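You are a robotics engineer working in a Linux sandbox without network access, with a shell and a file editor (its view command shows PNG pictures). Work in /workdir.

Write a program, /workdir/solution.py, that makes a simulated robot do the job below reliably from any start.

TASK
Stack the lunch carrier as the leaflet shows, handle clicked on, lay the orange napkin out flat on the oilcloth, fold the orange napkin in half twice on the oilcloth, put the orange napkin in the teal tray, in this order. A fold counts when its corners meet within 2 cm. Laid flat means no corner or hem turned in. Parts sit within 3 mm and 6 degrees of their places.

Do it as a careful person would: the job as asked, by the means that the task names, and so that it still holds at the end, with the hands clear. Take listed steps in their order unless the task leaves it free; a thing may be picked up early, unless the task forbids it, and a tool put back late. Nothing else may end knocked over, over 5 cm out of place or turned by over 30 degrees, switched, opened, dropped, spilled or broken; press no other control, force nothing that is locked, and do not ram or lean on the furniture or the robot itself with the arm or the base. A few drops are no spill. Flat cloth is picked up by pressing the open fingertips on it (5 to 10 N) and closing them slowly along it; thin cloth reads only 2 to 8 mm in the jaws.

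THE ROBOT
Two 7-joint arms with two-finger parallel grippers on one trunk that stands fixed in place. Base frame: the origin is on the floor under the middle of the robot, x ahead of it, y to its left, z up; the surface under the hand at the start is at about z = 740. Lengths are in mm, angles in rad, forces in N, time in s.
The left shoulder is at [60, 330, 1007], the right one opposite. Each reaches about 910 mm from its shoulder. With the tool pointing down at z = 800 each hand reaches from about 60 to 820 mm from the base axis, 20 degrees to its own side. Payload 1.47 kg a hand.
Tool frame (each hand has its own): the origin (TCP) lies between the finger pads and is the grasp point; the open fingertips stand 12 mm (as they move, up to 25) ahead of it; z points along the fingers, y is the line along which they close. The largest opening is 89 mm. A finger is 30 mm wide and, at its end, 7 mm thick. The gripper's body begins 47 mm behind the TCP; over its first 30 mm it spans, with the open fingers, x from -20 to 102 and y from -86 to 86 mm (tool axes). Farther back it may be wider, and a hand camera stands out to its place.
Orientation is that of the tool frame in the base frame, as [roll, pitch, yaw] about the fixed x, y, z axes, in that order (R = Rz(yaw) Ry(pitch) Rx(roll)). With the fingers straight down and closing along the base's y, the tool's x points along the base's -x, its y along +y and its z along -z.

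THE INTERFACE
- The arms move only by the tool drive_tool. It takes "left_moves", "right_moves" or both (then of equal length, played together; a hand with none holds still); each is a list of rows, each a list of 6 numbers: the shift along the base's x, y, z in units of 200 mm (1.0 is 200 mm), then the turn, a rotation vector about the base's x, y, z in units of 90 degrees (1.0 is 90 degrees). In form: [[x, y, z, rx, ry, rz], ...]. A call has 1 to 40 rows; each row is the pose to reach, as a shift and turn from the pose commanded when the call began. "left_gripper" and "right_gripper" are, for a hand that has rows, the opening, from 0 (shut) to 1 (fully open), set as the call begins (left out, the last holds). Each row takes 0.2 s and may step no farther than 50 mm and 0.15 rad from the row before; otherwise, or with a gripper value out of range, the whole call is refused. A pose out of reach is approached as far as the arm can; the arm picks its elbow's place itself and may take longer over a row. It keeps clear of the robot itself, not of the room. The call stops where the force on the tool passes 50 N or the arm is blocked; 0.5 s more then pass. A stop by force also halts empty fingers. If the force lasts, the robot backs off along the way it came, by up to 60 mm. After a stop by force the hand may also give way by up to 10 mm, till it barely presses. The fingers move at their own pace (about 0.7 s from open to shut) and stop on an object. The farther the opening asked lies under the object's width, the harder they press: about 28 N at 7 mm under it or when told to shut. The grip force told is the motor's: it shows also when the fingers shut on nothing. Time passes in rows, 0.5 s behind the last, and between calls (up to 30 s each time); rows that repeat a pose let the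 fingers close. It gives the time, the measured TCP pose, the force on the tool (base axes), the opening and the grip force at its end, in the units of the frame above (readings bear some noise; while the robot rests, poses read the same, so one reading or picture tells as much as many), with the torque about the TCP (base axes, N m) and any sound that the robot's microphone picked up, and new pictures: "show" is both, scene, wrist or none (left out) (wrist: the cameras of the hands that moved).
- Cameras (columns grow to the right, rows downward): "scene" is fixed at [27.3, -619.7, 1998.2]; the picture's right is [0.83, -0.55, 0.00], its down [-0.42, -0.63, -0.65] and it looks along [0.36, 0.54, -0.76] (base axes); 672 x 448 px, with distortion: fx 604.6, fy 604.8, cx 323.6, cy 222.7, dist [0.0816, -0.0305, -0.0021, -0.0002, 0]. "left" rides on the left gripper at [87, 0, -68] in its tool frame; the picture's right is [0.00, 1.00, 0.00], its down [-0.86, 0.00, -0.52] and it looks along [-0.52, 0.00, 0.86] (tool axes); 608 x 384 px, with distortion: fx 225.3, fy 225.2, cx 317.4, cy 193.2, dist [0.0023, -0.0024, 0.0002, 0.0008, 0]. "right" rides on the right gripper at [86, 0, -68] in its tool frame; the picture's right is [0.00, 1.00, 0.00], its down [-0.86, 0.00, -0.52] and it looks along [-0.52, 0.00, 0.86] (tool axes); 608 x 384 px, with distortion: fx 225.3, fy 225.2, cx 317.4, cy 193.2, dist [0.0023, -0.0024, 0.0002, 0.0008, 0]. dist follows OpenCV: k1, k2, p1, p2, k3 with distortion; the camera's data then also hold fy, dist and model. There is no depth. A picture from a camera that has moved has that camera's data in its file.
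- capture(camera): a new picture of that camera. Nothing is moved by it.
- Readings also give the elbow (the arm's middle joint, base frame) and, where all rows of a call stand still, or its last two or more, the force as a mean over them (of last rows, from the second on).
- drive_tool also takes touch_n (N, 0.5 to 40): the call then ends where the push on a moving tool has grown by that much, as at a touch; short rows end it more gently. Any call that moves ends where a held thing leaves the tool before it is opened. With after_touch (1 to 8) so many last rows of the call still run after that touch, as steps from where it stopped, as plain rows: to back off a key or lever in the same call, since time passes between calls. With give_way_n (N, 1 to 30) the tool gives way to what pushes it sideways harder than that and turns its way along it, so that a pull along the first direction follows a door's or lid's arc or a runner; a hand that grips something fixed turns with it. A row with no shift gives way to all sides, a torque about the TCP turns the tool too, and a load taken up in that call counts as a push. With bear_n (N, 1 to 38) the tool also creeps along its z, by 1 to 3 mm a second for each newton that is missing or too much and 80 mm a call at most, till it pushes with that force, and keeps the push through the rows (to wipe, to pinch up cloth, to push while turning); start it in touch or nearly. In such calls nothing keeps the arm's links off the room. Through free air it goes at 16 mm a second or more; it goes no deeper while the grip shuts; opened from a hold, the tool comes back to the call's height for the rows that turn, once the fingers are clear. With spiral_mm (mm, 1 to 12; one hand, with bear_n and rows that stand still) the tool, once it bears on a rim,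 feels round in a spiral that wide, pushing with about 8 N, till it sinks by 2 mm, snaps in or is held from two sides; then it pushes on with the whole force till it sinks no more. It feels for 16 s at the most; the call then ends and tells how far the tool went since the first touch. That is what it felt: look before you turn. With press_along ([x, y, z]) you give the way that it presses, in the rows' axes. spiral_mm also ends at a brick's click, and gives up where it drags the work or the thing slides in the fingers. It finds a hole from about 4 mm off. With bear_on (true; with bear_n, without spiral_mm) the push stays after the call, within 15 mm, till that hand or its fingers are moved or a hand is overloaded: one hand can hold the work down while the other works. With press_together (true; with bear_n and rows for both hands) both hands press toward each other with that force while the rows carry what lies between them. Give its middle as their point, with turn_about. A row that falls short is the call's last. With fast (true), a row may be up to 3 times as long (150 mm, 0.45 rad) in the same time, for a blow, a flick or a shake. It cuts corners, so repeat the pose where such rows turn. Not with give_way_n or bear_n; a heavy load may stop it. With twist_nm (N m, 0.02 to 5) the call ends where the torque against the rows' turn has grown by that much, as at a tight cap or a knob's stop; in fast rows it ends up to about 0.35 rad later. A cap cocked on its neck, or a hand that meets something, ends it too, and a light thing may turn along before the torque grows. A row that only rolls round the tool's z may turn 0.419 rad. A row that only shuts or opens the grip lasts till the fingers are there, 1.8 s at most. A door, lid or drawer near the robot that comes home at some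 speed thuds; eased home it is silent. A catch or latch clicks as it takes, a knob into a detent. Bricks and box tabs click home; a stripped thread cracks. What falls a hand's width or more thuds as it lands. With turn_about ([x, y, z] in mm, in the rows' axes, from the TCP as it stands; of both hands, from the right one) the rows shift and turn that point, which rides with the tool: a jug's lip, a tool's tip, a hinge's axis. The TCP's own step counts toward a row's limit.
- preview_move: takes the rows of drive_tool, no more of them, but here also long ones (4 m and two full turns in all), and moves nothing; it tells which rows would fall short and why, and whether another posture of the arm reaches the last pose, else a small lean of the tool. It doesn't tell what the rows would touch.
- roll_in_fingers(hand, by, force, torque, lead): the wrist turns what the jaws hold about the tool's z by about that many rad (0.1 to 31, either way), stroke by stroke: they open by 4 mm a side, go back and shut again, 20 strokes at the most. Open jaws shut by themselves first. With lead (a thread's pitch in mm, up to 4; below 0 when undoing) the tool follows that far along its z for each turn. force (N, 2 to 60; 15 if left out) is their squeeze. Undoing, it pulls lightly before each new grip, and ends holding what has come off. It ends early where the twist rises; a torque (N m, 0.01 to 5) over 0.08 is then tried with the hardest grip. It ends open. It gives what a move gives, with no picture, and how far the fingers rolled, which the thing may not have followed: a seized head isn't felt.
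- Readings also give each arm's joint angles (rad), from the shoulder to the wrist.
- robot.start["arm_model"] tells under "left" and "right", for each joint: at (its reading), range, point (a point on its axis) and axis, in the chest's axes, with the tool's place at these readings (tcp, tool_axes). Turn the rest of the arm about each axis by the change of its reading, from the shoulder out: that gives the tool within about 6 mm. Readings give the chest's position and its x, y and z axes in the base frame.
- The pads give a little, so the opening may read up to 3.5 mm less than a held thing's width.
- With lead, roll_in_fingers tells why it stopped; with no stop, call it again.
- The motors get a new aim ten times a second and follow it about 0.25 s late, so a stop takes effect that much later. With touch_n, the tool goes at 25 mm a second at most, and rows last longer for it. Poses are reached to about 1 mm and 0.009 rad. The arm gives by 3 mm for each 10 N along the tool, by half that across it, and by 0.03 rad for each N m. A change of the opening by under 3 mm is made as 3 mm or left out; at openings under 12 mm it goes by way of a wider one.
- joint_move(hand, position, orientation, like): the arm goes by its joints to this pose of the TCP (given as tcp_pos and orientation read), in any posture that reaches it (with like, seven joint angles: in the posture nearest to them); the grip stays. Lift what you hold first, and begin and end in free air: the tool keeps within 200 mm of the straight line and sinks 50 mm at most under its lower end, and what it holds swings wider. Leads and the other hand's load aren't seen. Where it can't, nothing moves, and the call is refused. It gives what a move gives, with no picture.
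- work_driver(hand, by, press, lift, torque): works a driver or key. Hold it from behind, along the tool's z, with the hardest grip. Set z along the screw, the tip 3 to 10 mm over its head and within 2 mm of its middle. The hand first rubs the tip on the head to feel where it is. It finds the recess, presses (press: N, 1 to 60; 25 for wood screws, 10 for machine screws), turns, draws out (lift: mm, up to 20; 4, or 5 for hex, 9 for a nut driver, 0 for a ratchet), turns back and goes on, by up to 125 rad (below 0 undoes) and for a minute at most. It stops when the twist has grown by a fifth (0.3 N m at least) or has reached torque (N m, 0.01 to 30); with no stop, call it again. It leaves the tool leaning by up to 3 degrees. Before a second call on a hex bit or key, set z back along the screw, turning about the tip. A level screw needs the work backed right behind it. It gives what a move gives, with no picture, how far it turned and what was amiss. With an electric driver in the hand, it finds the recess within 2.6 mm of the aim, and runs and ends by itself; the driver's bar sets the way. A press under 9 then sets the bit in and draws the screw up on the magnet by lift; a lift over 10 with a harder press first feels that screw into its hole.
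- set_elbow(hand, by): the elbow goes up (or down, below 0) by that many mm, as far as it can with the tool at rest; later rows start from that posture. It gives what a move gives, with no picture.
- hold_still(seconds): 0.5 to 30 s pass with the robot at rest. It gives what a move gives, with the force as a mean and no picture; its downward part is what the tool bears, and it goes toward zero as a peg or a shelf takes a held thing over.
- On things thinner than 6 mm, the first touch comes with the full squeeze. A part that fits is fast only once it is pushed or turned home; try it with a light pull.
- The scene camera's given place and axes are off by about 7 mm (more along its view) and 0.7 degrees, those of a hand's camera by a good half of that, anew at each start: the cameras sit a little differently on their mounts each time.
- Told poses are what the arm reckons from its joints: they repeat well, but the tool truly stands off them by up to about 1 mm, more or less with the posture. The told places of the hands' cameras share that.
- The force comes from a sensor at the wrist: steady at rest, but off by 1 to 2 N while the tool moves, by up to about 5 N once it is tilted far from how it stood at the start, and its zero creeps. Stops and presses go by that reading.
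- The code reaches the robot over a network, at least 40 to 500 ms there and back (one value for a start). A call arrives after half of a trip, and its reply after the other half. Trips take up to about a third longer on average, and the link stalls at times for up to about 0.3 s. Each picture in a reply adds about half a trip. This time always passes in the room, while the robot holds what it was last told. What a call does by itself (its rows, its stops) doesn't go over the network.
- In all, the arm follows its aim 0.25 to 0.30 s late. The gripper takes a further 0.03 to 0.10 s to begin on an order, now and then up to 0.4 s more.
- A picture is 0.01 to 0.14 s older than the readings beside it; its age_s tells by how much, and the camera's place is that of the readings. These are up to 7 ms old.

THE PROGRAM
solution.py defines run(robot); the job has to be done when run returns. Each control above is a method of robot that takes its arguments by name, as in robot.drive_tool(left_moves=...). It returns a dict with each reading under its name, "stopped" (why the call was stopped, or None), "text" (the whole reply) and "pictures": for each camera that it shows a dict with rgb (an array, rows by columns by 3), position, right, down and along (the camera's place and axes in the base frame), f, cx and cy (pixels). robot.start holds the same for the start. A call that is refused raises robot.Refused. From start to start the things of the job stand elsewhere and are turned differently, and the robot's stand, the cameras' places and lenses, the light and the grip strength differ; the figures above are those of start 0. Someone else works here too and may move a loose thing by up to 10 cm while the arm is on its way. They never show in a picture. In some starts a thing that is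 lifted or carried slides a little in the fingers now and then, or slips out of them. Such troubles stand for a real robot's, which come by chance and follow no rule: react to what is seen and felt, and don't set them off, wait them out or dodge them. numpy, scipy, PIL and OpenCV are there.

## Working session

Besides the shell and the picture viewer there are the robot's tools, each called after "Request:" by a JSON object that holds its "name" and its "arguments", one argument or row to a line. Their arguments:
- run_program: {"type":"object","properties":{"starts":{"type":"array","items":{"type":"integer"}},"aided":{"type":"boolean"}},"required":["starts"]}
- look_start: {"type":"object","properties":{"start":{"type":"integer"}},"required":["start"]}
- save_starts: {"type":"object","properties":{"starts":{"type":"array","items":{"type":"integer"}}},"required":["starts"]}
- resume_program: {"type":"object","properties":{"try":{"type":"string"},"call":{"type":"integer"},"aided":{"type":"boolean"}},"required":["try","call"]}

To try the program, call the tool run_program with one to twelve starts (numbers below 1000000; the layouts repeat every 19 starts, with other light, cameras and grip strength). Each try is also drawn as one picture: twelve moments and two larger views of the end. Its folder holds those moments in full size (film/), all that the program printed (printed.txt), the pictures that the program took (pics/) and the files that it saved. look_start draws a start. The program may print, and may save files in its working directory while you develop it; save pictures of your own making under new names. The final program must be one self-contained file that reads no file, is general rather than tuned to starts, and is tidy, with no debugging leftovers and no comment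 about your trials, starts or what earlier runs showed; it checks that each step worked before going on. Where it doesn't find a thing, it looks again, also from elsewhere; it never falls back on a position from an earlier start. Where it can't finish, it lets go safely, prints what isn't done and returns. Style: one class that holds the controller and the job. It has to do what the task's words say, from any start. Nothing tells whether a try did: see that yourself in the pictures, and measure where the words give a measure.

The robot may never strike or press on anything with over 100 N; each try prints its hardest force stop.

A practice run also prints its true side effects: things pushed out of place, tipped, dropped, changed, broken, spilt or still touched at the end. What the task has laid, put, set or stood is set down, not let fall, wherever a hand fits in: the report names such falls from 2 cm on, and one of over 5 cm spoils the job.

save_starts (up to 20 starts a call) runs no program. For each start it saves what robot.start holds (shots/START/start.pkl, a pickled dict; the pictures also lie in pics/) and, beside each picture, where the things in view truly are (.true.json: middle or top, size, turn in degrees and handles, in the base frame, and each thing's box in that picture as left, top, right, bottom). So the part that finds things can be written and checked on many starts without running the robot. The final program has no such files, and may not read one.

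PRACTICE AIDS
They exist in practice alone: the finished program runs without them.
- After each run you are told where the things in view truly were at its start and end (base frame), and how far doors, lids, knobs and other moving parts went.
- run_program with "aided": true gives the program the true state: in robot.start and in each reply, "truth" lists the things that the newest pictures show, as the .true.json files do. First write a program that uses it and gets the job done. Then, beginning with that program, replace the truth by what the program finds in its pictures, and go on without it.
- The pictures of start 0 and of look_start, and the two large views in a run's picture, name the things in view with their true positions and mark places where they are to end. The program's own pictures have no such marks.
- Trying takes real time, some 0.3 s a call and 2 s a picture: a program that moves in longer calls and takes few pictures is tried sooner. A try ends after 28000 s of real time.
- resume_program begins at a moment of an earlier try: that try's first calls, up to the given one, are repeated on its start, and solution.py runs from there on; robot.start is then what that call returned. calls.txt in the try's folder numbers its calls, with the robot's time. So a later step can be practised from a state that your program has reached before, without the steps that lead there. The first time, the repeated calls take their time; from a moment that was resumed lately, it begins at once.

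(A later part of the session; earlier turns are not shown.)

Request:
{"name": "run_program", "arguments": {
  "starts": [114,115,116,117,118,119,120,121,122,123,124,125]
}}

```text
start 114: the program ran to its end; ended at 4298 s after 2383 calls; force stops 2, the hardest at 52 N; side effects: none; picture: runs/089_start114/film.png
truly, at the start (base frame, mm): lunch carrier middle [547.0, 21.0, 835.0], turned -1.0 degrees; red lunch pot middle [388.0, -11.0, 767.0], turned -90.0 degrees; yellow lunch pot middle [702.0, -30.0, 767.0], turned -90.0 degrees; carrier lid middle [474.0, -176.0, 754.0], turned -88.0 degrees; lunch spoon middle [685.0, -219.0, 746.0], turned 101.0 degrees; carrier handle middle [666.0, -143.0, 755.0], turned -5.0 degrees; orange napkin middle [507.0, 633.0, 763.0], its own corners [[549.0, 615.0, 741.0], [503.0, 523.0, 741.0], [532.0, 637.0, 816.0], [439.0, 764.0, 764.0]], 21% lying open; oilcloth top [540.0, 270.0, 740.0], turned -90.0 degrees; lunch tray top [690.0, 590.0, 744.0], turned -90.0 degrees; white stave middle [568.0, -473.0, 814.0], turned -90.0 degrees; blue stave middle [568.0, -395.0, 814.0], turned -90.0 degrees; red stave middle [614.0, -473.0, 814.0], turned -90.0 degrees; white stave middle [614.0, -395.0, 814.0], turned -90.0 degrees; red stave middle [568.0, -317.0, 814.0], turned -90.0 degrees; tension hoop middle [444.0, -384.0, 748.0], turned -60.0 degrees; blue stave middle [614.0, -317.0, 814.0], turned -90.0 degrees
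truly, at the end (base frame, mm): lunch carrier middle [668.0, 79.0, 835.0], turned 31.0 degrees; red lunch pot middle [660.0, 93.0, 815.0], turned -149.0 degrees; yellow lunch pot middle [659.0, 94.0, 863.0], turned 31.0 degrees; carrier lid middle [658.0, 94.0, 898.0], turned -58.0 degrees; lunch spoon middle [702.0, 24.0, 819.0], turned 19.0 degrees; carrier handle middle [660.0, 93.0, 932.0], turned 31.0 degrees; orange napkin middle [455.0, 291.0, 755.0], its own corners [[469.0, 354.0, 748.0], [409.0, 167.0, 756.0], [391.0, 381.0, 756.0], [435.0, 421.0, 741.0]], 31% lying open; oilcloth top [540.0, 270.0, 740.0], turned -90.0 degrees; lunch tray top [690.0, 590.0, 744.0], turned -90.0 degrees; white stave middle [568.0, -473.0, 814.0], turned -90.0 degrees; blue stave middle [568.0, -395.0, 814.0], turned -90.0 degrees; tension hoop middle [444.0, -384.0, 748.0], turned -60.0 degrees; white stave middle [614.0, -395.0, 814.0], turned -90.0 degrees; red stave middle [568.0, -317.0, 814.0], turned -90.0 degrees; blue stave middle [614.0, -317.0, 814.0], turned -90.0 degrees; red stave middle [660.0, -395.0, 814.0], turned -90.0 degrees
Trouble: the left arm was stopped: stopped in row 6 (left hand): the held thing left the tool; the commanded pose is now the measured one
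Trouble: the napkin couldn't be laid down as planned
Trouble: the fingers didn't get a good hold of the napkin
Trouble: the napkin couldn't be laid down as planned
Trouble: the napkin couldn't be laid down as planned
Trouble: the fingers didn't get a good hold of the napkin
Trouble: the fingers didn't get a good hold of the napkin
Trouble: the napkin couldn't be laid down as planned
Trouble: the fingers didn't get a good hold of the napkin
Trouble: the napkin couldn't be laid down as planned
Not done: laying out, folding and putting away the napkin, as the napkin isn't laid flat.

start 115: the program ran to its end; ended at 1476 s after 782 calls; force stops 0; side effects: none; picture: runs/089_start115/film.png
truly, at the start (base frame, mm): lunch carrier middle [545.0, 29.0, 835.0], turned -93.0 degrees; red lunch pot middle [378.0, 47.0, 767.0], turned -92.0 degrees; yellow lunch pot middle [700.0, 17.0, 767.0], turned -92.0 degrees; carrier lid middle [470.0, -132.0, 754.0], turned -90.0 degrees; lunch spoon middle [680.0, -181.0, 746.0], turned 93.0 degrees; carrier handle middle [658.0, -104.0, 755.0], turned -3.0 degrees; orange napkin middle [426.0, 572.0, 770.0], its own corners [[468.0, 579.0, 741.0], [479.0, 473.0, 741.0], [488.0, 542.0, 762.0], [380.0, 664.0, 742.0]], 16% lying open; oilcloth top [540.0, 320.0, 740.0], turned -90.0 degrees; lunch tray top [690.0, 640.0, 744.0], turned -90.0 degrees; white stave middle [568.0, -423.0, 814.0], turned -90.0 degrees; blue stave middle [568.0, -345.0, 814.0], turned -90.0 degrees; red stave middle [614.0, -423.0, 814.0], turned -90.0 degrees; white stave middle [614.0, -345.0, 814.0], turned -90.0 degrees; tension hoop middle [444.0, -333.0, 748.0], turned -60.0 degrees; red stave middle [568.0, -267.0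, 814.0], turned -90.0 degrees; blue stave middle [660.0, -423.0, 814.0], turned -90.0 degrees
truly, at the end (base frame, mm): lunch carrier middle [544.0, 29.0, 835.0], turned -94.0 degrees; red lunch pot middle [561.0, 28.0, 815.0], turned -94.0 degrees; yellow lunch pot middle [561.0, 28.0, 863.0], turned -94.0 degrees; carrier lid middle [562.0, 28.0, 898.0], turned 16.0 degrees; lunch spoon middle [481.0, 33.0, 819.0], turned -94.0 degrees; carrier handle middle [561.0, 28.0, 932.0], turned 86.0 degrees; orange napkin middle [687.0, 632.0, 747.0], its own corners [[608.0, 564.0, 749.0], [610.0, 561.0, 748.0], [612.0, 564.0, 754.0], [609.0, 564.0, 745.0]], 26% lying open; oilcloth top [540.0, 320.0, 740.0], turned -90.0 degrees; lunch tray top [690.0, 640.0, 744.0], turned -90.0 degrees; white stave middle [568.0, -423.0, 814.0], turned -90.0 degrees; blue stave middle [568.0, -345.0, 814.0], turned -90.0 degrees; red stave middle [614.0, -423.0, 814.0], turned -90.0 degrees; tension hoop middle [444.0, -333.0, 748.0], turned -60.0 degrees; drum base middle [544.0, -595.0, 840.0], turned -90.0 degrees; white stave middle [614.0, -345.0, 814.0], turned -90.0 degrees; blue stave middle [660.0, -423.0, 814.0], turned -90.0 degrees
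Done: the carrier is stacked, and the napkin lies folded in the tray.

start 116: the program ran to its end; ended at 1053 s after 642 calls; force stops 0; side effects: none; picture: runs/089_start116/film.png
truly, at the start (base frame, mm): lunch carrier middle [544.0, 35.0, 835.0], turned -94.0 degrees; red lunch pot middle [380.0, 101.0, 767.0], turned -84.0 degrees; yellow lunch pot middle [699.0, 37.0, 767.0], turned -87.0 degrees; carrier lid middle [480.0, -124.0, 754.0], turned -91.0 degrees; lunch spoon middle [637.0, -163.0, 746.0], turned 90.0 degrees; carrier handle middle [698.0, -118.0, 755.0], turned 1.0 degrees; orange napkin middle [401.0, 645.0, 765.0], its own corners [[435.0, 630.0, 740.0], [373.0, 534.0, 741.0], [441.0, 580.0, 765.0], [362.0, 763.0, 744.0]], 18% lying open; oilcloth top [540.0, 320.0, 740.0], turned -90.0 degrees; lunch tray top [690.0, 640.0, 744.0], turned -90.0 degrees; red stave middle [568.0, -267.0, 814.0], turned -90.0 degrees; blue stave middle [614.0, -267.0, 814.0], turned -90.0 degrees; teal tray middle [690.0, 640.0, 755.0], turned -90.0 degrees; white stave middle [660.0, -267.0, 814.0], turned -90.0 degrees
truly, at the end (base frame, mm): lunch carrier middle [544.0, 36.0, 835.0], turned -94.0 degrees; red lunch pot middle [561.0, 36.0, 815.0], turned -94.0 degrees; yellow lunch pot middle [562.0, 36.0, 863.0], turned -95.0 degrees; lunch spoon middle [482.0, 41.0, 819.0], turned -94.0 degrees; orange napkin middle [685.0, 633.0, 747.0], its own corners [[606.0, 559.0, 752.0], [614.0, 560.0, 753.0], [611.0, 562.0, 755.0], [613.0, 561.0, 749.0]], 27% lying open; oilcloth top [540.0, 320.0, 740.0], turned -90.0 degrees; lunch tray top [690.0, 640.0, 744.0], turned -90.0 degrees; white stave middle [568.0, -423.0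, 814.0], turned -90.0 degrees; blue stave middle [568.0, -345.0, 814.0], turned -90.0 degrees; tension hoop middle [444.0, -334.0, 748.0], turned -60.0 degrees; drum base middle [544.0, -595.0, 840.0], turned -90.0 degrees; white stave middle [614.0, -345.0, 814.0], turned -90.0 degrees; red stave middle [568.0, -267.0, 814.0], turned -90.0 degrees; blue stave middle [614.0, -267.0, 814.0], turned -90.0 degrees; stave board middle [615.0, -345.0, 750.0], turned -90.0 degrees; teal tray middle [690.0, 640.0, 755.0], turned -90.0 degrees
Done: the carrier is stacked, and the napkin lies folded in the tray.

start 117: the program ran to its end; ended at 866 s after 530 calls; force stops 0; side effects: none; picture: runs/089_start117/film.png
truly, at the start (base frame, mm): lunch carrier middle [553.0, 26.0, 835.0], turned -94.0 degrees; red lunch pot middle [391.0, 54.0, 767.0], turned -91.0 degrees; yellow lunch pot middle [702.0, 20.0, 767.0], turned -90.0 degrees; carrier lid middle [470.0, -132.0, 754.0], turned -90.0 degrees; lunch spoon middle [637.0, -163.0, 746.0], turned 90.0 degrees; carrier handle middle [678.0, -116.0, 755.0], turned 4.0 degrees; orange napkin middle [420.0, 675.0, 764.0], its own corners [[457.0, 668.0, 740.0], [424.0, 562.0, 741.0], [458.0, 679.0, 787.0], [386.0, 810.0, 743.0]], 20% lying open; oilcloth top [540.0, 320.0, 740.0], turned -90.0 degrees; lunch tray top [690.0, 640.0, 744.0], turned -90.0 degrees; white stave middle [568.0, -423.0, 814.0], turned -90.0 degrees; blue stave middle [568.0, -345.0, 814.0], turned -90.0 degrees; red stave middle [614.0, -423.0, 814.0], turned -90.0 degrees; white stave middle [614.0, -345.0, 814.0], turned -90.0 degrees; red stave middle [568.0, -267.0, 814.0], turned -90.0 degrees; blue stave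 middle [660.0, -423.0, 814.0], turned -90.0 degrees; tension hoop middle [444.0, -333.0, 748.0], turned -60.0 degrees
truly, at the end (base frame, mm): lunch carrier middle [552.0, 26.0, 835.0], turned -95.0 degrees; red lunch pot middle [568.0, 25.0, 815.0], turned -95.0 degrees; yellow lunch pot middle [569.0, 25.0, 863.0], turned -95.0 degrees; carrier lid middle [569.0, 25.0, 898.0], turned 15.0 degrees; lunch spoon middle [489.0, 31.0, 819.0], turned -95.0 degrees; carrier handle middle [569.0, 25.0, 932.0], turned 85.0 degrees; orange napkin middle [682.0, 635.0, 747.0], its own corners [[607.0, 560.0, 745.0], [607.0, 560.0, 746.0], [606.0, 564.0, 746.0], [613.0, 563.0, 748.0]], 27% lying open; oilcloth top [540.0, 320.0, 740.0], turned -90.0 degrees; lunch tray top [690.0, 640.0, 744.0], turned -90.0 degrees; white stave middle [568.0, -423.0, 814.0], turned -90.0 degrees; blue stave middle [568.0, -345.0, 814.0], turned -90.0 degrees; red stave middle [614.0, -423.0, 814.0], turned -90.0 degrees; tension hoop middle [444.0, -333.0, 748.0], turned -60.0 degrees; drum base middle [544.0, -595.0, 840.0], turned -90.0 degrees; white stave middle [614.0, -345.0, 814.0], turned -90.0 degrees; blue stave middle [660.0, -423.0, 814.0], turned -90.0 degrees
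Done: the carrier is stacked, and the napkin lies folded in the tray.

start 118: the program ran to its end; ended at 1458 s after 794 calls; force stops 0; side effects: none; picture: runs/089_start118/film.png
truly, at the start (base frame, mm): lunch carrier middle [547.0, 31.0, 835.0], turned -96.0 degrees; red lunch pot middle [376.0, 29.0, 767.0], turned -92.0 degrees; yellow lunch pot middle [702.0, 20.0, 767.0], turned -90.0 degrees; carrier lid middle [470.0, -132.0, 754.0], turned -90.0 degrees; lunch spoon middle [673.0, -182.0, 746.0], turned 102.0 degrees; carrier handle middle [659.0, -102.0, 755.0], turned 8.0 degrees; orange napkin middle [486.0, 619.0, 764.0], its own corners [[518.0, 609.0, 741.0], [483.0, 515.0, 741.0], [524.0, 585.0, 763.0], [422.0, 743.0, 743.0]], 20% lying open; oilcloth top [540.0, 320.0, 740.0], turned -90.0 degrees; lunch tray top [690.0, 640.0, 744.0], turned -90.0 degrees; white stave middle [568.0, -423.0, 814.0], turned -90.0 degrees; blue stave middle [568.0, -345.0, 814.0], turned -90.0 degrees; red stave middle [614.0, -423.0, 814.0], turned -90.0 degrees; white stave middle [614.0, -345.0, 814.0], turned -90.0 degrees; red stave middle [568.0, -267.0, 814.0], turned -90.0 degrees; tension hoop middle [444.0, -334.0, 748.0], turned -60.0 degrees; blue stave middle [660.0, -423.0, 814.0], turned -90.0 degrees
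truly, at the end (base frame, mm): lunch carrier middle [548.0, 32.0, 835.0], turned -96.0 degrees; red lunch pot middle [564.0, 31.0, 815.0], turned -97.0 degrees; yellow lunch pot middle [564.0, 31.0, 863.0], turned -96.0 degrees; carrier lid middle [565.0, 32.0, 898.0], turned 14.0 degrees; lunch spoon middle [485.0, 39.0, 819.0], turned -96.0 degrees; carrier handle middle [565.0, 30.0, 932.0], turned 84.0 degrees; orange napkin middle [688.0, 634.0, 747.0], its own corners [[609.0, 561.0, 745.0], [614.0, 560.0, 745.0], [612.0, 571.0, 751.0], [611.0, 561.0, 746.0]], 26% lying open; oilcloth top [540.0, 320.0, 740.0], turned -90.0 degrees; lunch tray top [690.0, 640.0, 744.0], turned -90.0 degrees; white stave middle [568.0, -423.0, 814.0], turned -90.0 degrees; blue stave middle [568.0, -345.0, 814.0], turned -90.0 degrees; red stave middle [614.0, -423.0, 814.0], turned -90.0 degrees; tension hoop middle [444.0, -334.0, 748.0], turned -60.0 degrees; drum base middle [544.0, -595.0, 840.0], turned -90.0 degrees; white stave middle [614.0, -345.0, 814.0], turned -90.0 degrees; blue stave middle [660.0, -423.0, 814.0], turned -90.0 degrees
Trouble: the fingers didn't get hold of all the napkin's layers
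Done: the carrier is stacked, and the napkin lies folded in the tray.

start 119: the program ran to its end; ended at 1047 s after 642 calls; force stops 0; side effects: none; picture: runs/089_start119/film.png
truly, at the start (base frame, mm): lunch carrier middle [548.0, 20.0, 835.0], turned -90.0 degrees; red lunch pot middle [392.0, 101.0, 767.0], turned -98.0 degrees; yellow lunch pot middle [695.0, 65.0, 767.0], turned -90.0 degrees; carrier lid middle [470.0, -132.0, 754.0], turned -90.0 degrees; lunch spoon middle [659.0, -163.0, 746.0], turned 90.0 degrees; carrier handle middle [673.0, -96.0, 755.0], turned -2.0 degrees; orange napkin middle [444.0, 621.0, 766.0], its own corners [[482.0, 629.0, 741.0], [464.0, 523.0, 741.0], [489.0, 564.0, 778.0], [406.0, 643.0, 742.0]], 17% lying open; oilcloth top [540.0, 320.0, 740.0], turned -90.0 degrees; lunch tray top [690.0, 640.0, 744.0], turned -90.0 degrees; white stave middle [568.0, -423.0, 814.0], turned -90.0 degrees; blue stave middle [568.0, -345.0, 814.0], turned -90.0 degrees; red stave middle [614.0, -423.0, 814.0], turned -90.0 degrees; white stave middle [614.0, -345.0, 814.0], turned -90.0 degrees; red stave middle [568.0, -267.0, 814.0], turned -90.0 degrees; blue stave middle [660.0, -423.0, 814.0], turned -90.0 degrees; tension hoop middle [444.0, -334.0, 748.0], turned -60.0 degrees
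truly, at the end (base frame, mm): lunch carrier middle [548.0, 20.0, 835.0], turned -90.0 degrees; red lunch pot middle [565.0, 21.0, 815.0], turned -90.0 degrees; yellow lunch pot middle [564.0, 22.0, 863.0], turned -90.0 degrees; carrier lid middle [565.0, 22.0, 898.0], turned 21.0 degrees; lunch spoon middle [486.0, 19.0, 819.0], turned -89.0 degrees; carrier handle middle [565.0, 20.0, 932.0], turned 90.0 degrees; orange napkin middle [683.0, 637.0, 747.0], its own corners [[612.0, 568.0, 760.0], [608.0, 568.0, 750.0], [606.0, 561.0, 745.0], [608.0, 562.0, 745.0]], 27% lying open; oilcloth top [540.0, 320.0, 740.0], turned -90.0 degrees; lunch tray top [690.0, 640.0, 744.0], turned -90.0 degrees; white stave middle [568.0, -423.0, 814.0], turned -90.0 degrees; blue stave middle [568.0, -345.0, 814.0], turned -90.0 degrees; tension hoop middle [444.0, -334.0, 748.0], turned -60.0 degrees; drum base middle [544.0, -595.0, 840.0], turned -90.0 degrees; white stave middle [614.0, -345.0, 814.0], turned -90.0 degrees; red stave middle [568.0, -267.0, 814.0], turned -90.0 degrees; red stave middle [660.0, -345.0, 814.0], turned -90.0 degrees
Trouble: the fingers didn't close on the red pot
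Trouble: the fingers didn't get a good hold of the napkin
Trouble: the fingers didn't get a good hold of the napkin
Trouble: the fingers didn't get a good hold of the napkin
Trouble: the fingers didn't get a good hold of the napkin
Done: the carrier is stacked, and the napkin lies folded in the tray.

start 120: the program ran to its end; ended at 1034 s after 519 calls; force stops 0; side effects: none; picture: runs/089_start120/film.png
truly, at the start (base frame, mm): lunch carrier middle [548.0, -13.0, 835.0], turned -88.0 degrees; red lunch pot middle [391.0, -13.0, 767.0], turned -91.0 degrees; yellow lunch pot middle [700.0, -21.0, 767.0], turned -85.0 degrees; carrier lid middle [385.0, -178.0, 754.0], turned -93.0 degrees; lunch spoon middle [677.0, -214.0, 746.0], turned 94.0 degrees; carrier handle middle [663.0, -146.0, 755.0], turned 8.0 degrees; orange napkin middle [472.0, 577.0, 762.0], its own corners [[507.0, 579.0, 741.0], [477.0, 460.0, 741.0], [522.0, 566.0, 766.0], [403.0, 708.0, 754.0]], 20% lying open; oilcloth top [540.0, 270.0, 740.0], turned -90.0 degrees; lunch tray top [690.0, 590.0, 744.0], turned -90.0 degrees; white stave middle [568.0, -473.0, 814.0], turned -90.0 degrees; blue stave middle [568.0, -395.0, 814.0], turned -90.0 degrees; red stave middle [614.0, -473.0, 814.0], turned -90.0 degrees; white stave middle [614.0, -395.0, 814.0], turned -90.0 degrees; red stave middle [568.0, -317.0, 814.0], turned -90.0 degrees; tension hoop middle [444.0, -383.0, 748.0], turned -60.0 degrees; blue stave middle [614.0, -317.0, 814.0], turned -90.0 degrees
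truly, at the end (base frame, mm): lunch carrier middle [548.0, -12.0, 835.0], turned -88.0 degrees; red lunch pot middle [565.0, -12.0, 815.0], turned -89.0 degrees; yellow lunch pot middle [565.0, -12.0, 863.0], turned -88.0 degrees; carrier lid middle [566.0, -12.0, 898.0], turned -163.0 degrees; carrier handle middle [565.0, -12.0, 932.0], turned 92.0 degrees; orange napkin middle [684.0, 586.0, 747.0], its own corners [[610.0, 513.0, 745.0], [613.0, 510.0, 754.0], [611.0, 511.0, 754.0], [614.0, 513.0, 745.0]], 27% lying open; oilcloth top [540.0, 270.0, 740.0], turned -90.0 degrees; lunch tray top [690.0, 590.0, 744.0], turned -90.0 degrees; white stave middle [568.0, -473.0, 814.0], turned -90.0 degrees; blue stave middle [568.0, -395.0, 814.0], turned -90.0 degrees; tension hoop middle [444.0, -383.0, 748.0], turned -60.0 degrees; white stave middle [614.0, -395.0, 814.0], turned -90.0 degrees; red stave middle [568.0, -317.0, 814.0], turned -90.0 degrees; blue stave middle [614.0, -317.0, 814.0], turned -90.0 degrees; red stave middle [660.0, -395.0, 814.0], turned -90.0 degrees; drum base middle [544.0, -645.0, 840.0], turned -90.0 degrees
Done: the carrier is stacked, and the napkin lies folded in the tray.

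start 121: the program ran to its end; ended at 1391 s after 796 calls; force stops 0; side effects: none; picture: runs/089_start121/film.png
truly, at the start (base frame, mm): lunch carrier middle [548.0, -80.0, 835.0], turned -90.0 degrees; red lunch pot middle [391.0, -10.0, 767.0], turned 99.0 degrees; yellow lunch pot middle [702.0, -80.0, 767.0], turned -90.0 degrees; carrier lid middle [469.0, -231.0, 754.0], turned -90.0 degrees; lunch spoon middle [637.0, -263.0, 746.0], turned 90.0 degrees; carrier handle middle [668.0, -197.0, 755.0], turned -8.0 degrees; orange napkin middle [466.0, 505.0, 767.0], its own corners [[504.0, 518.0, 740.0], [508.0, 401.0, 741.0], [527.0, 498.0, 767.0], [362.0, 567.0, 742.0]], 19% lying open; oilcloth top [540.0, 220.0, 740.0], turned -90.0 degrees; lunch tray top [690.0, 540.0, 744.0], turned -90.0 degrees; teal tray middle [690.0, 540.0, 755.0], turned -90.0 degrees
truly, at the end (base frame, mm): lunch carrier middle [548.0, -80.0, 835.0], turned -90.0 degrees; red lunch pot middle [564.0, -80.0, 815.0], turned 90.0 degrees; yellow lunch pot middle [564.0, -79.0, 863.0], turned -90.0 degrees; carrier lid middle [565.0, -79.0, 898.0], turned -161.0 degrees; lunch spoon middle [485.0, -80.0, 819.0], turned -90.0 degrees; carrier handle middle [565.0, -80.0, 932.0], turned -90.0 degrees; orange napkin middle [691.0, 532.0, 747.0], its own corners [[613.0, 458.0, 745.0], [616.0, 459.0, 747.0], [614.0, 462.0, 754.0], [620.0, 461.0, 745.0]], 25% lying open; oilcloth top [540.0, 220.0, 740.0], turned -90.0 degrees; lunch tray top [690.0, 540.0, 744.0], turned -90.0 degrees; blue stave middle [568.0, -445.0, 814.0], turned -90.0 degrees; white stave middle [568.0, -523.0, 814.0], turned -90.0 degrees; red stave middle [568.0, -367.0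, 814.0], turned -90.0 degrees; tension hoop middle [444.0, -434.0, 748.0], turned -60.0 degrees; white stave middle [614.0, -445.0, 814.0], turned -90.0 degrees; red stave middle [614.0, -523.0, 814.0], turned -90.0 degrees; blue stave middle [614.0, -367.0, 814.0], turned -90.0 degrees
Trouble: the napkin couldn't be laid down as planned
Done: the carrier is stacked, and the napkin lies folded in the tray.

start 122: the program ran to its end; ended at 1013 s after 593 calls; force stops 0; side effects: none; picture: runs/089_start122/film.png
truly, at the start (base frame, mm): lunch carrier middle [598.0, -80.0, 835.0], turned -90.0 degrees; red lunch pot middle [438.0, -41.0, 767.0], turned -100.0 degrees; yellow lunch pot middle [746.0, -82.0, 767.0], turned -87.0 degrees; carrier lid middle [520.0, -232.0, 754.0], turned -90.0 degrees; lunch spoon middle [756.0, -267.0, 746.0], turned 91.0 degrees; carrier handle middle [741.0, -201.0, 755.0], turned 4.0 degrees; orange napkin middle [519.0, 525.0, 762.0], its own corners [[570.0, 533.0, 740.0], [561.0, 433.0, 741.0], [574.0, 520.0, 788.0], [448.0, 609.0, 754.0]], 18% lying open; oilcloth top [590.0, 220.0, 740.0], turned -90.0 degrees; lunch tray top [740.0, 540.0, 744.0], turned -90.0 degrees; white stave middle [618.0, -523.0, 814.0], turned -90.0 degrees; tension hoop middle [494.0, -433.0, 748.0], turned -60.0 degrees; blue stave middle [618.0, -445.0, 814.0], turned -90.0 degrees; red stave middle [618.0, -367.0, 814.0], turned -90.0 degrees; red stave middle [664.0, -523.0, 814.0], turned -90.0 degrees; white stave middle [664.0, -445.0, 814.0], turned -90.0 degrees; blue stave middle [664.0, -367.0, 814.0], turned -90.0 degrees
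truly, at the end (base frame, mm): lunch carrier middle [597.0, -79.0, 835.0], turned -90.0 degrees; red lunch pot middle [613.0, -78.0, 815.0], turned -90.0 degrees; lunch spoon middle [534.0, -80.0, 819.0], turned -90.0 degrees; orange napkin middle [737.0, 536.0, 748.0], its own corners [[657.0, 461.0, 746.0], [665.0, 464.0, 746.0], [664.0, 464.0, 745.0], [665.0, 464.0, 748.0]], 27% lying open; oilcloth top [590.0, 220.0, 740.0], turned -90.0 degrees; lunch tray top [740.0, 540.0, 744.0], turned -90.0 degrees; tension hoop middle [494.0, -433.0, 748.0], turned -60.0 degrees; blue stave middle [618.0, -445.0, 814.0], turned -90.0 degrees; white stave middle [618.0, -523.0, 814.0], turned -90.0 degrees; red stave middle [618.0, -367.0, 814.0], turned -90.0 degrees; white stave middle [664.0, -445.0, 814.0], turned -90.0 degrees; red stave middle [664.0, -523.0, 814.0], turned -90.0 degrees; blue stave middle [710.0, -523.0, 814.0], turned -90.0 degrees; drum base middle [594.0, -695.0, 840.0], turned -90.0 degrees; teal tray middle [740.0, 540.0, 755.0], turned -90.0 degrees
Trouble: the fingers didn't close on the lid
Done: the carrier is stacked, and the napkin lies folded in the tray.

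start 123: the program ran to its end; ended at 992 s after 530 calls; force stops 0; side effects: none; picture: runs/089_start123/film.png
truly, at the start (base frame, mm): lunch carrier middle [548.0, 49.0, 835.0], turned -85.0 degrees; red lunch pot middle [372.0, 70.0, 767.0], turned -89.0 degrees; yellow lunch pot middle [702.0, 20.0, 767.0], turned -90.0 degrees; carrier lid middle [461.0, -113.0, 754.0], turned -85.0 degrees; lunch spoon middle [637.0, -163.0, 746.0], turned 90.0 degrees; carrier handle middle [638.0, -109.0, 749.0], turned 2.0 degrees; orange napkin middle [473.0, 607.0, 763.0], its own corners [[508.0, 613.0, 741.0], [501.0, 501.0, 741.0], [527.0, 526.0, 750.0], [441.0, 727.0, 741.0]], 20% lying open; oilcloth top [540.0, 320.0, 740.0], turned -90.0 degrees; lunch tray top [690.0, 640.0, 744.0], turned -90.0 degrees; red stave middle [568.0, -267.0, 814.0], turned -90.0 degrees; blue stave middle [614.0, -267.0, 814.0], turned -90.0 degrees; white stave middle [660.0, -267.0, 814.0], turned -90.0 degrees; blue stave middle [568.0, -345.0, 814.0], turned -90.0 degrees; white stave middle [614.0, -345.0, 814.0], turned -90.0 degrees
truly, at the end (base frame, mm): lunch carrier middle [547.0, 49.0, 835.0], turned -86.0 degrees; red lunch pot middle [563.0, 51.0, 815.0], turned -86.0 degrees; yellow lunch pot middle [563.0, 50.0, 863.0], turned -85.0 degrees; lunch spoon middle [484.0, 44.0, 819.0], turned -86.0 degrees; carrier handle middle [564.0, 50.0, 932.0], turned 94.0 degrees; orange napkin middle [681.0, 634.0, 747.0], its own corners [[601.0, 564.0, 745.0], [604.0, 561.0, 745.0], [601.0, 564.0, 746.0], [611.0, 565.0, 747.0]], 26% lying open; oilcloth top [540.0, 320.0, 740.0], turned -90.0 degrees; lunch tray top [690.0, 640.0,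 744.0], turned -90.0 degrees; white stave middle [568.0, -423.0, 814.0], turned -90.0 degrees; blue stave middle [568.0, -345.0, 814.0], turned -90.0 degrees; red stave middle [614.0, -423.0, 814.0], turned -90.0 degrees; tension hoop middle [444.0, -333.0, 748.0], turned -60.0 degrees; drum base middle [544.0, -595.0, 840.0], turned -90.0 degrees; white stave middle [614.0, -345.0, 814.0], turned -90.0 degrees; blue stave middle [660.0, -423.0, 814.0], turned -90.0 degrees; red stave middle [568.0, -267.0, 814.0], turned -90.0 degrees
Done: the carrier is stacked, and the napkin lies folded in the tray.

start 124: the program ran to its end; ended at 932 s after 569 calls; force stops 0; side effects: none; picture: runs/089_start124/film.png
truly, at the start (base frame, mm): lunch carrier middle [556.0, 26.0, 835.0], turned -88.0 degrees; red lunch pot middle [402.0, 68.0, 767.0], turned -87.0 degrees; yellow lunch pot middle [702.0, 20.0, 767.0], turned -90.0 degrees; carrier lid middle [396.0, -104.0, 754.0], turned -73.0 degrees; lunch spoon middle [614.0, -163.0, 746.0], turned 90.0 degrees; carrier handle middle [680.0, -115.0, 755.0], turned -2.0 degrees; orange napkin middle [492.0, 638.0, 766.0], its own corners [[521.0, 633.0, 741.0], [471.0, 529.0, 741.0], [523.0, 592.0, 764.0], [469.0, 768.0, 777.0]], 18% lying open; oilcloth top [540.0, 320.0, 740.0], turned -90.0 degrees; lunch tray top [690.0, 640.0, 744.0], turned -90.0 degrees; white stave middle [568.0, -423.0, 814.0], turned -90.0 degrees; blue stave middle [568.0, -345.0, 814.0], turned -90.0 degrees; red stave middle [614.0, -423.0, 814.0], turned -90.0 degrees; white stave middle [614.0, -345.0, 814.0], turned -90.0 degrees; tension hoop middle [444.0, -334.0, 748.0], turned -60.0 degrees; red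 stave middle [568.0, -267.0, 814.0], turned -90.0 degrees; blue stave middle [660.0, -423.0, 814.0], turned -90.0 degrees
truly, at the end (base frame, mm): lunch carrier middle [556.0, 26.0, 835.0], turned -88.0 degrees; red lunch pot middle [572.0, 28.0, 815.0], turned -88.0 degrees; yellow lunch pot middle [572.0, 28.0, 863.0], turned -88.0 degrees; carrier lid middle [573.0, 27.0, 898.0], turned 39.0 degrees; lunch spoon middle [494.0, 24.0, 819.0], turned -88.0 degrees; carrier handle middle [573.0, 27.0, 932.0], turned 92.0 degrees; orange napkin middle [681.0, 631.0, 747.0], its own corners [[604.0, 560.0, 747.0], [636.0, 589.0, 746.0], [600.0, 562.0, 746.0], [603.0, 562.0, 745.0]], 26% lying open; oilcloth top [540.0, 320.0, 740.0], turned -90.0 degrees; lunch tray top [690.0, 640.0, 744.0], turned -90.0 degrees; white stave middle [568.0, -423.0, 814.0], turned -90.0 degrees; blue stave middle [568.0, -345.0, 814.0], turned -90.0 degrees; red stave middle [614.0, -423.0, 814.0], turned -90.0 degrees; tension hoop middle [444.0, -334.0, 748.0], turned -60.0 degrees; drum base middle [544.0, -595.0, 840.0], turned -90.0 degrees; white stave middle [614.0, -345.0, 814.0], turned -90.0 degrees; blue stave middle [660.0, -423.0, 814.0], turned -90.0 degrees
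Done: the carrier is stacked, and the napkin lies folded in the tray.

start 125: the program ran to its end; ended at 824 s after 478 calls; force stops 0; side effects: none; picture: runs/089_start125/film.png
truly, at the start (base frame, mm): lunch carrier middle [548.0, -39.0, 835.0], turned -93.0 degrees; red lunch pot middle [373.0, -11.0, 767.0], turned 96.0 degrees; yellow lunch pot middle [702.0, -75.0, 767.0], turned -89.0 degrees; carrier lid middle [393.0, -211.0, 754.0], turned -178.0 degrees; lunch spoon middle [637.0, -263.0, 746.0], turned 90.0 degrees; carrier handle middle [645.0, -207.0, 755.0], turned -12.0 degrees; orange napkin middle [438.0, 538.0, 763.0], its own corners [[470.0, 517.0, 740.0], [378.0, 434.0, 741.0], [486.0, 528.0, 761.0], [407.0, 618.0, 741.0]], 19% lying open; oilcloth top [540.0, 220.0, 740.0], turned -90.0 degrees; lunch tray top [690.0, 540.0, 744.0], turned -90.0 degrees; white stave middle [568.0, -523.0, 814.0], turned -90.0 degrees; red stave middle [614.0, -523.0, 814.0], turned -90.0 degrees; blue stave middle [568.0, -445.0, 814.0], turned -90.0 degrees; white stave middle [614.0, -445.0, 814.0], turned -90.0 degrees; blue stave middle [660.0, -523.0, 814.0], turned -90.0 degrees; red stave middle [660.0, -445.0, 814.0], turned -90.0 degrees; red stave middle [568.0, -367.0, 814.0], turned -90.0 degrees
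truly, at the end (base frame, mm): lunch carrier middle [549.0, -38.0, 835.0], turned -93.0 degrees; red lunch pot middle [565.0, -39.0, 815.0], turned 86.0 degrees; yellow lunch pot middle [565.0, -39.0, 863.0], turned -93.0 degrees; carrier lid middle [566.0, -38.0, 898.0], turned -76.0 degrees; lunch spoon middle [485.0, -34.0, 819.0], turned -93.0 degrees; carrier handle middle [566.0, -39.0, 932.0], turned 87.0 degrees; orange napkin middle [681.0, 533.0, 746.0], its own corners [[602.0, 465.0, 745.0], [604.0, 463.0, 745.0], [606.0, 461.0, 754.0], [606.0, 462.0, 746.0]], 26% lying open; oilcloth top [540.0, 220.0, 740.0], turned -90.0 degrees; lunch tray top [690.0, 540.0, 744.0], turned -90.0 degrees; blue stave middle [568.0, -445.0, 814.0], turned -90.0 degrees; white stave middle [568.0, -523.0, 814.0], turned -90.0 degrees; red stave middle [568.0, -367.0, 814.0], turned -90.0 degrees; tension hoop middle [444.0, -434.0, 748.0], turned -60.0 degrees; white stave middle [614.0, -445.0, 814.0], turned -90.0 degrees; blue stave middle [614.0, -367.0, 814.0], turned -90.0 degrees; red stave middle [660.0, -445.0, 814.0], turned -90.0 degrees
Trouble: the fingers didn't close on the handle
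Done: the carrier is stacked, and the napkin lies folded in the tray.
```

```bash
cd /workdir; cmp solution.py runs/089_start125/solution.py && echo same; ls runs/089_start120 runs/089_start120/film
```

```text
same
runs/089_start120:
calls.txt
film
film.png
pics
printed.txt
solution.py

runs/089_start120/film:
00_0s.png
01_38s.png
02_77s.png
03_121s.png
04_171s.png
05_239s.png
06_332s.png
07_459s.png
08_640s.png
09_755s.png
10_885s.png
11_1034s.png
```

View /workdir/runs/089_start120/film.png

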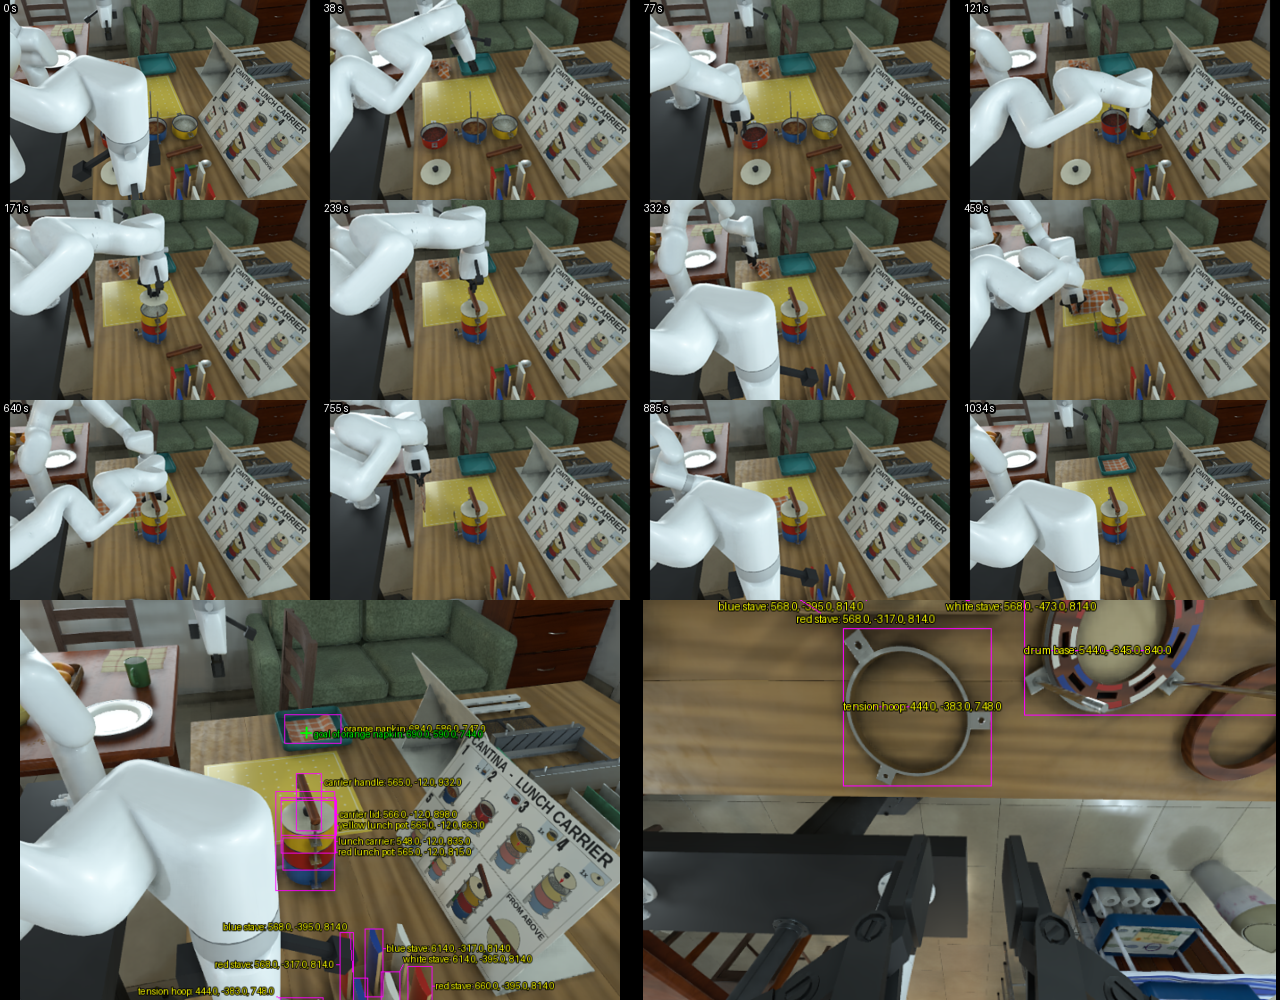

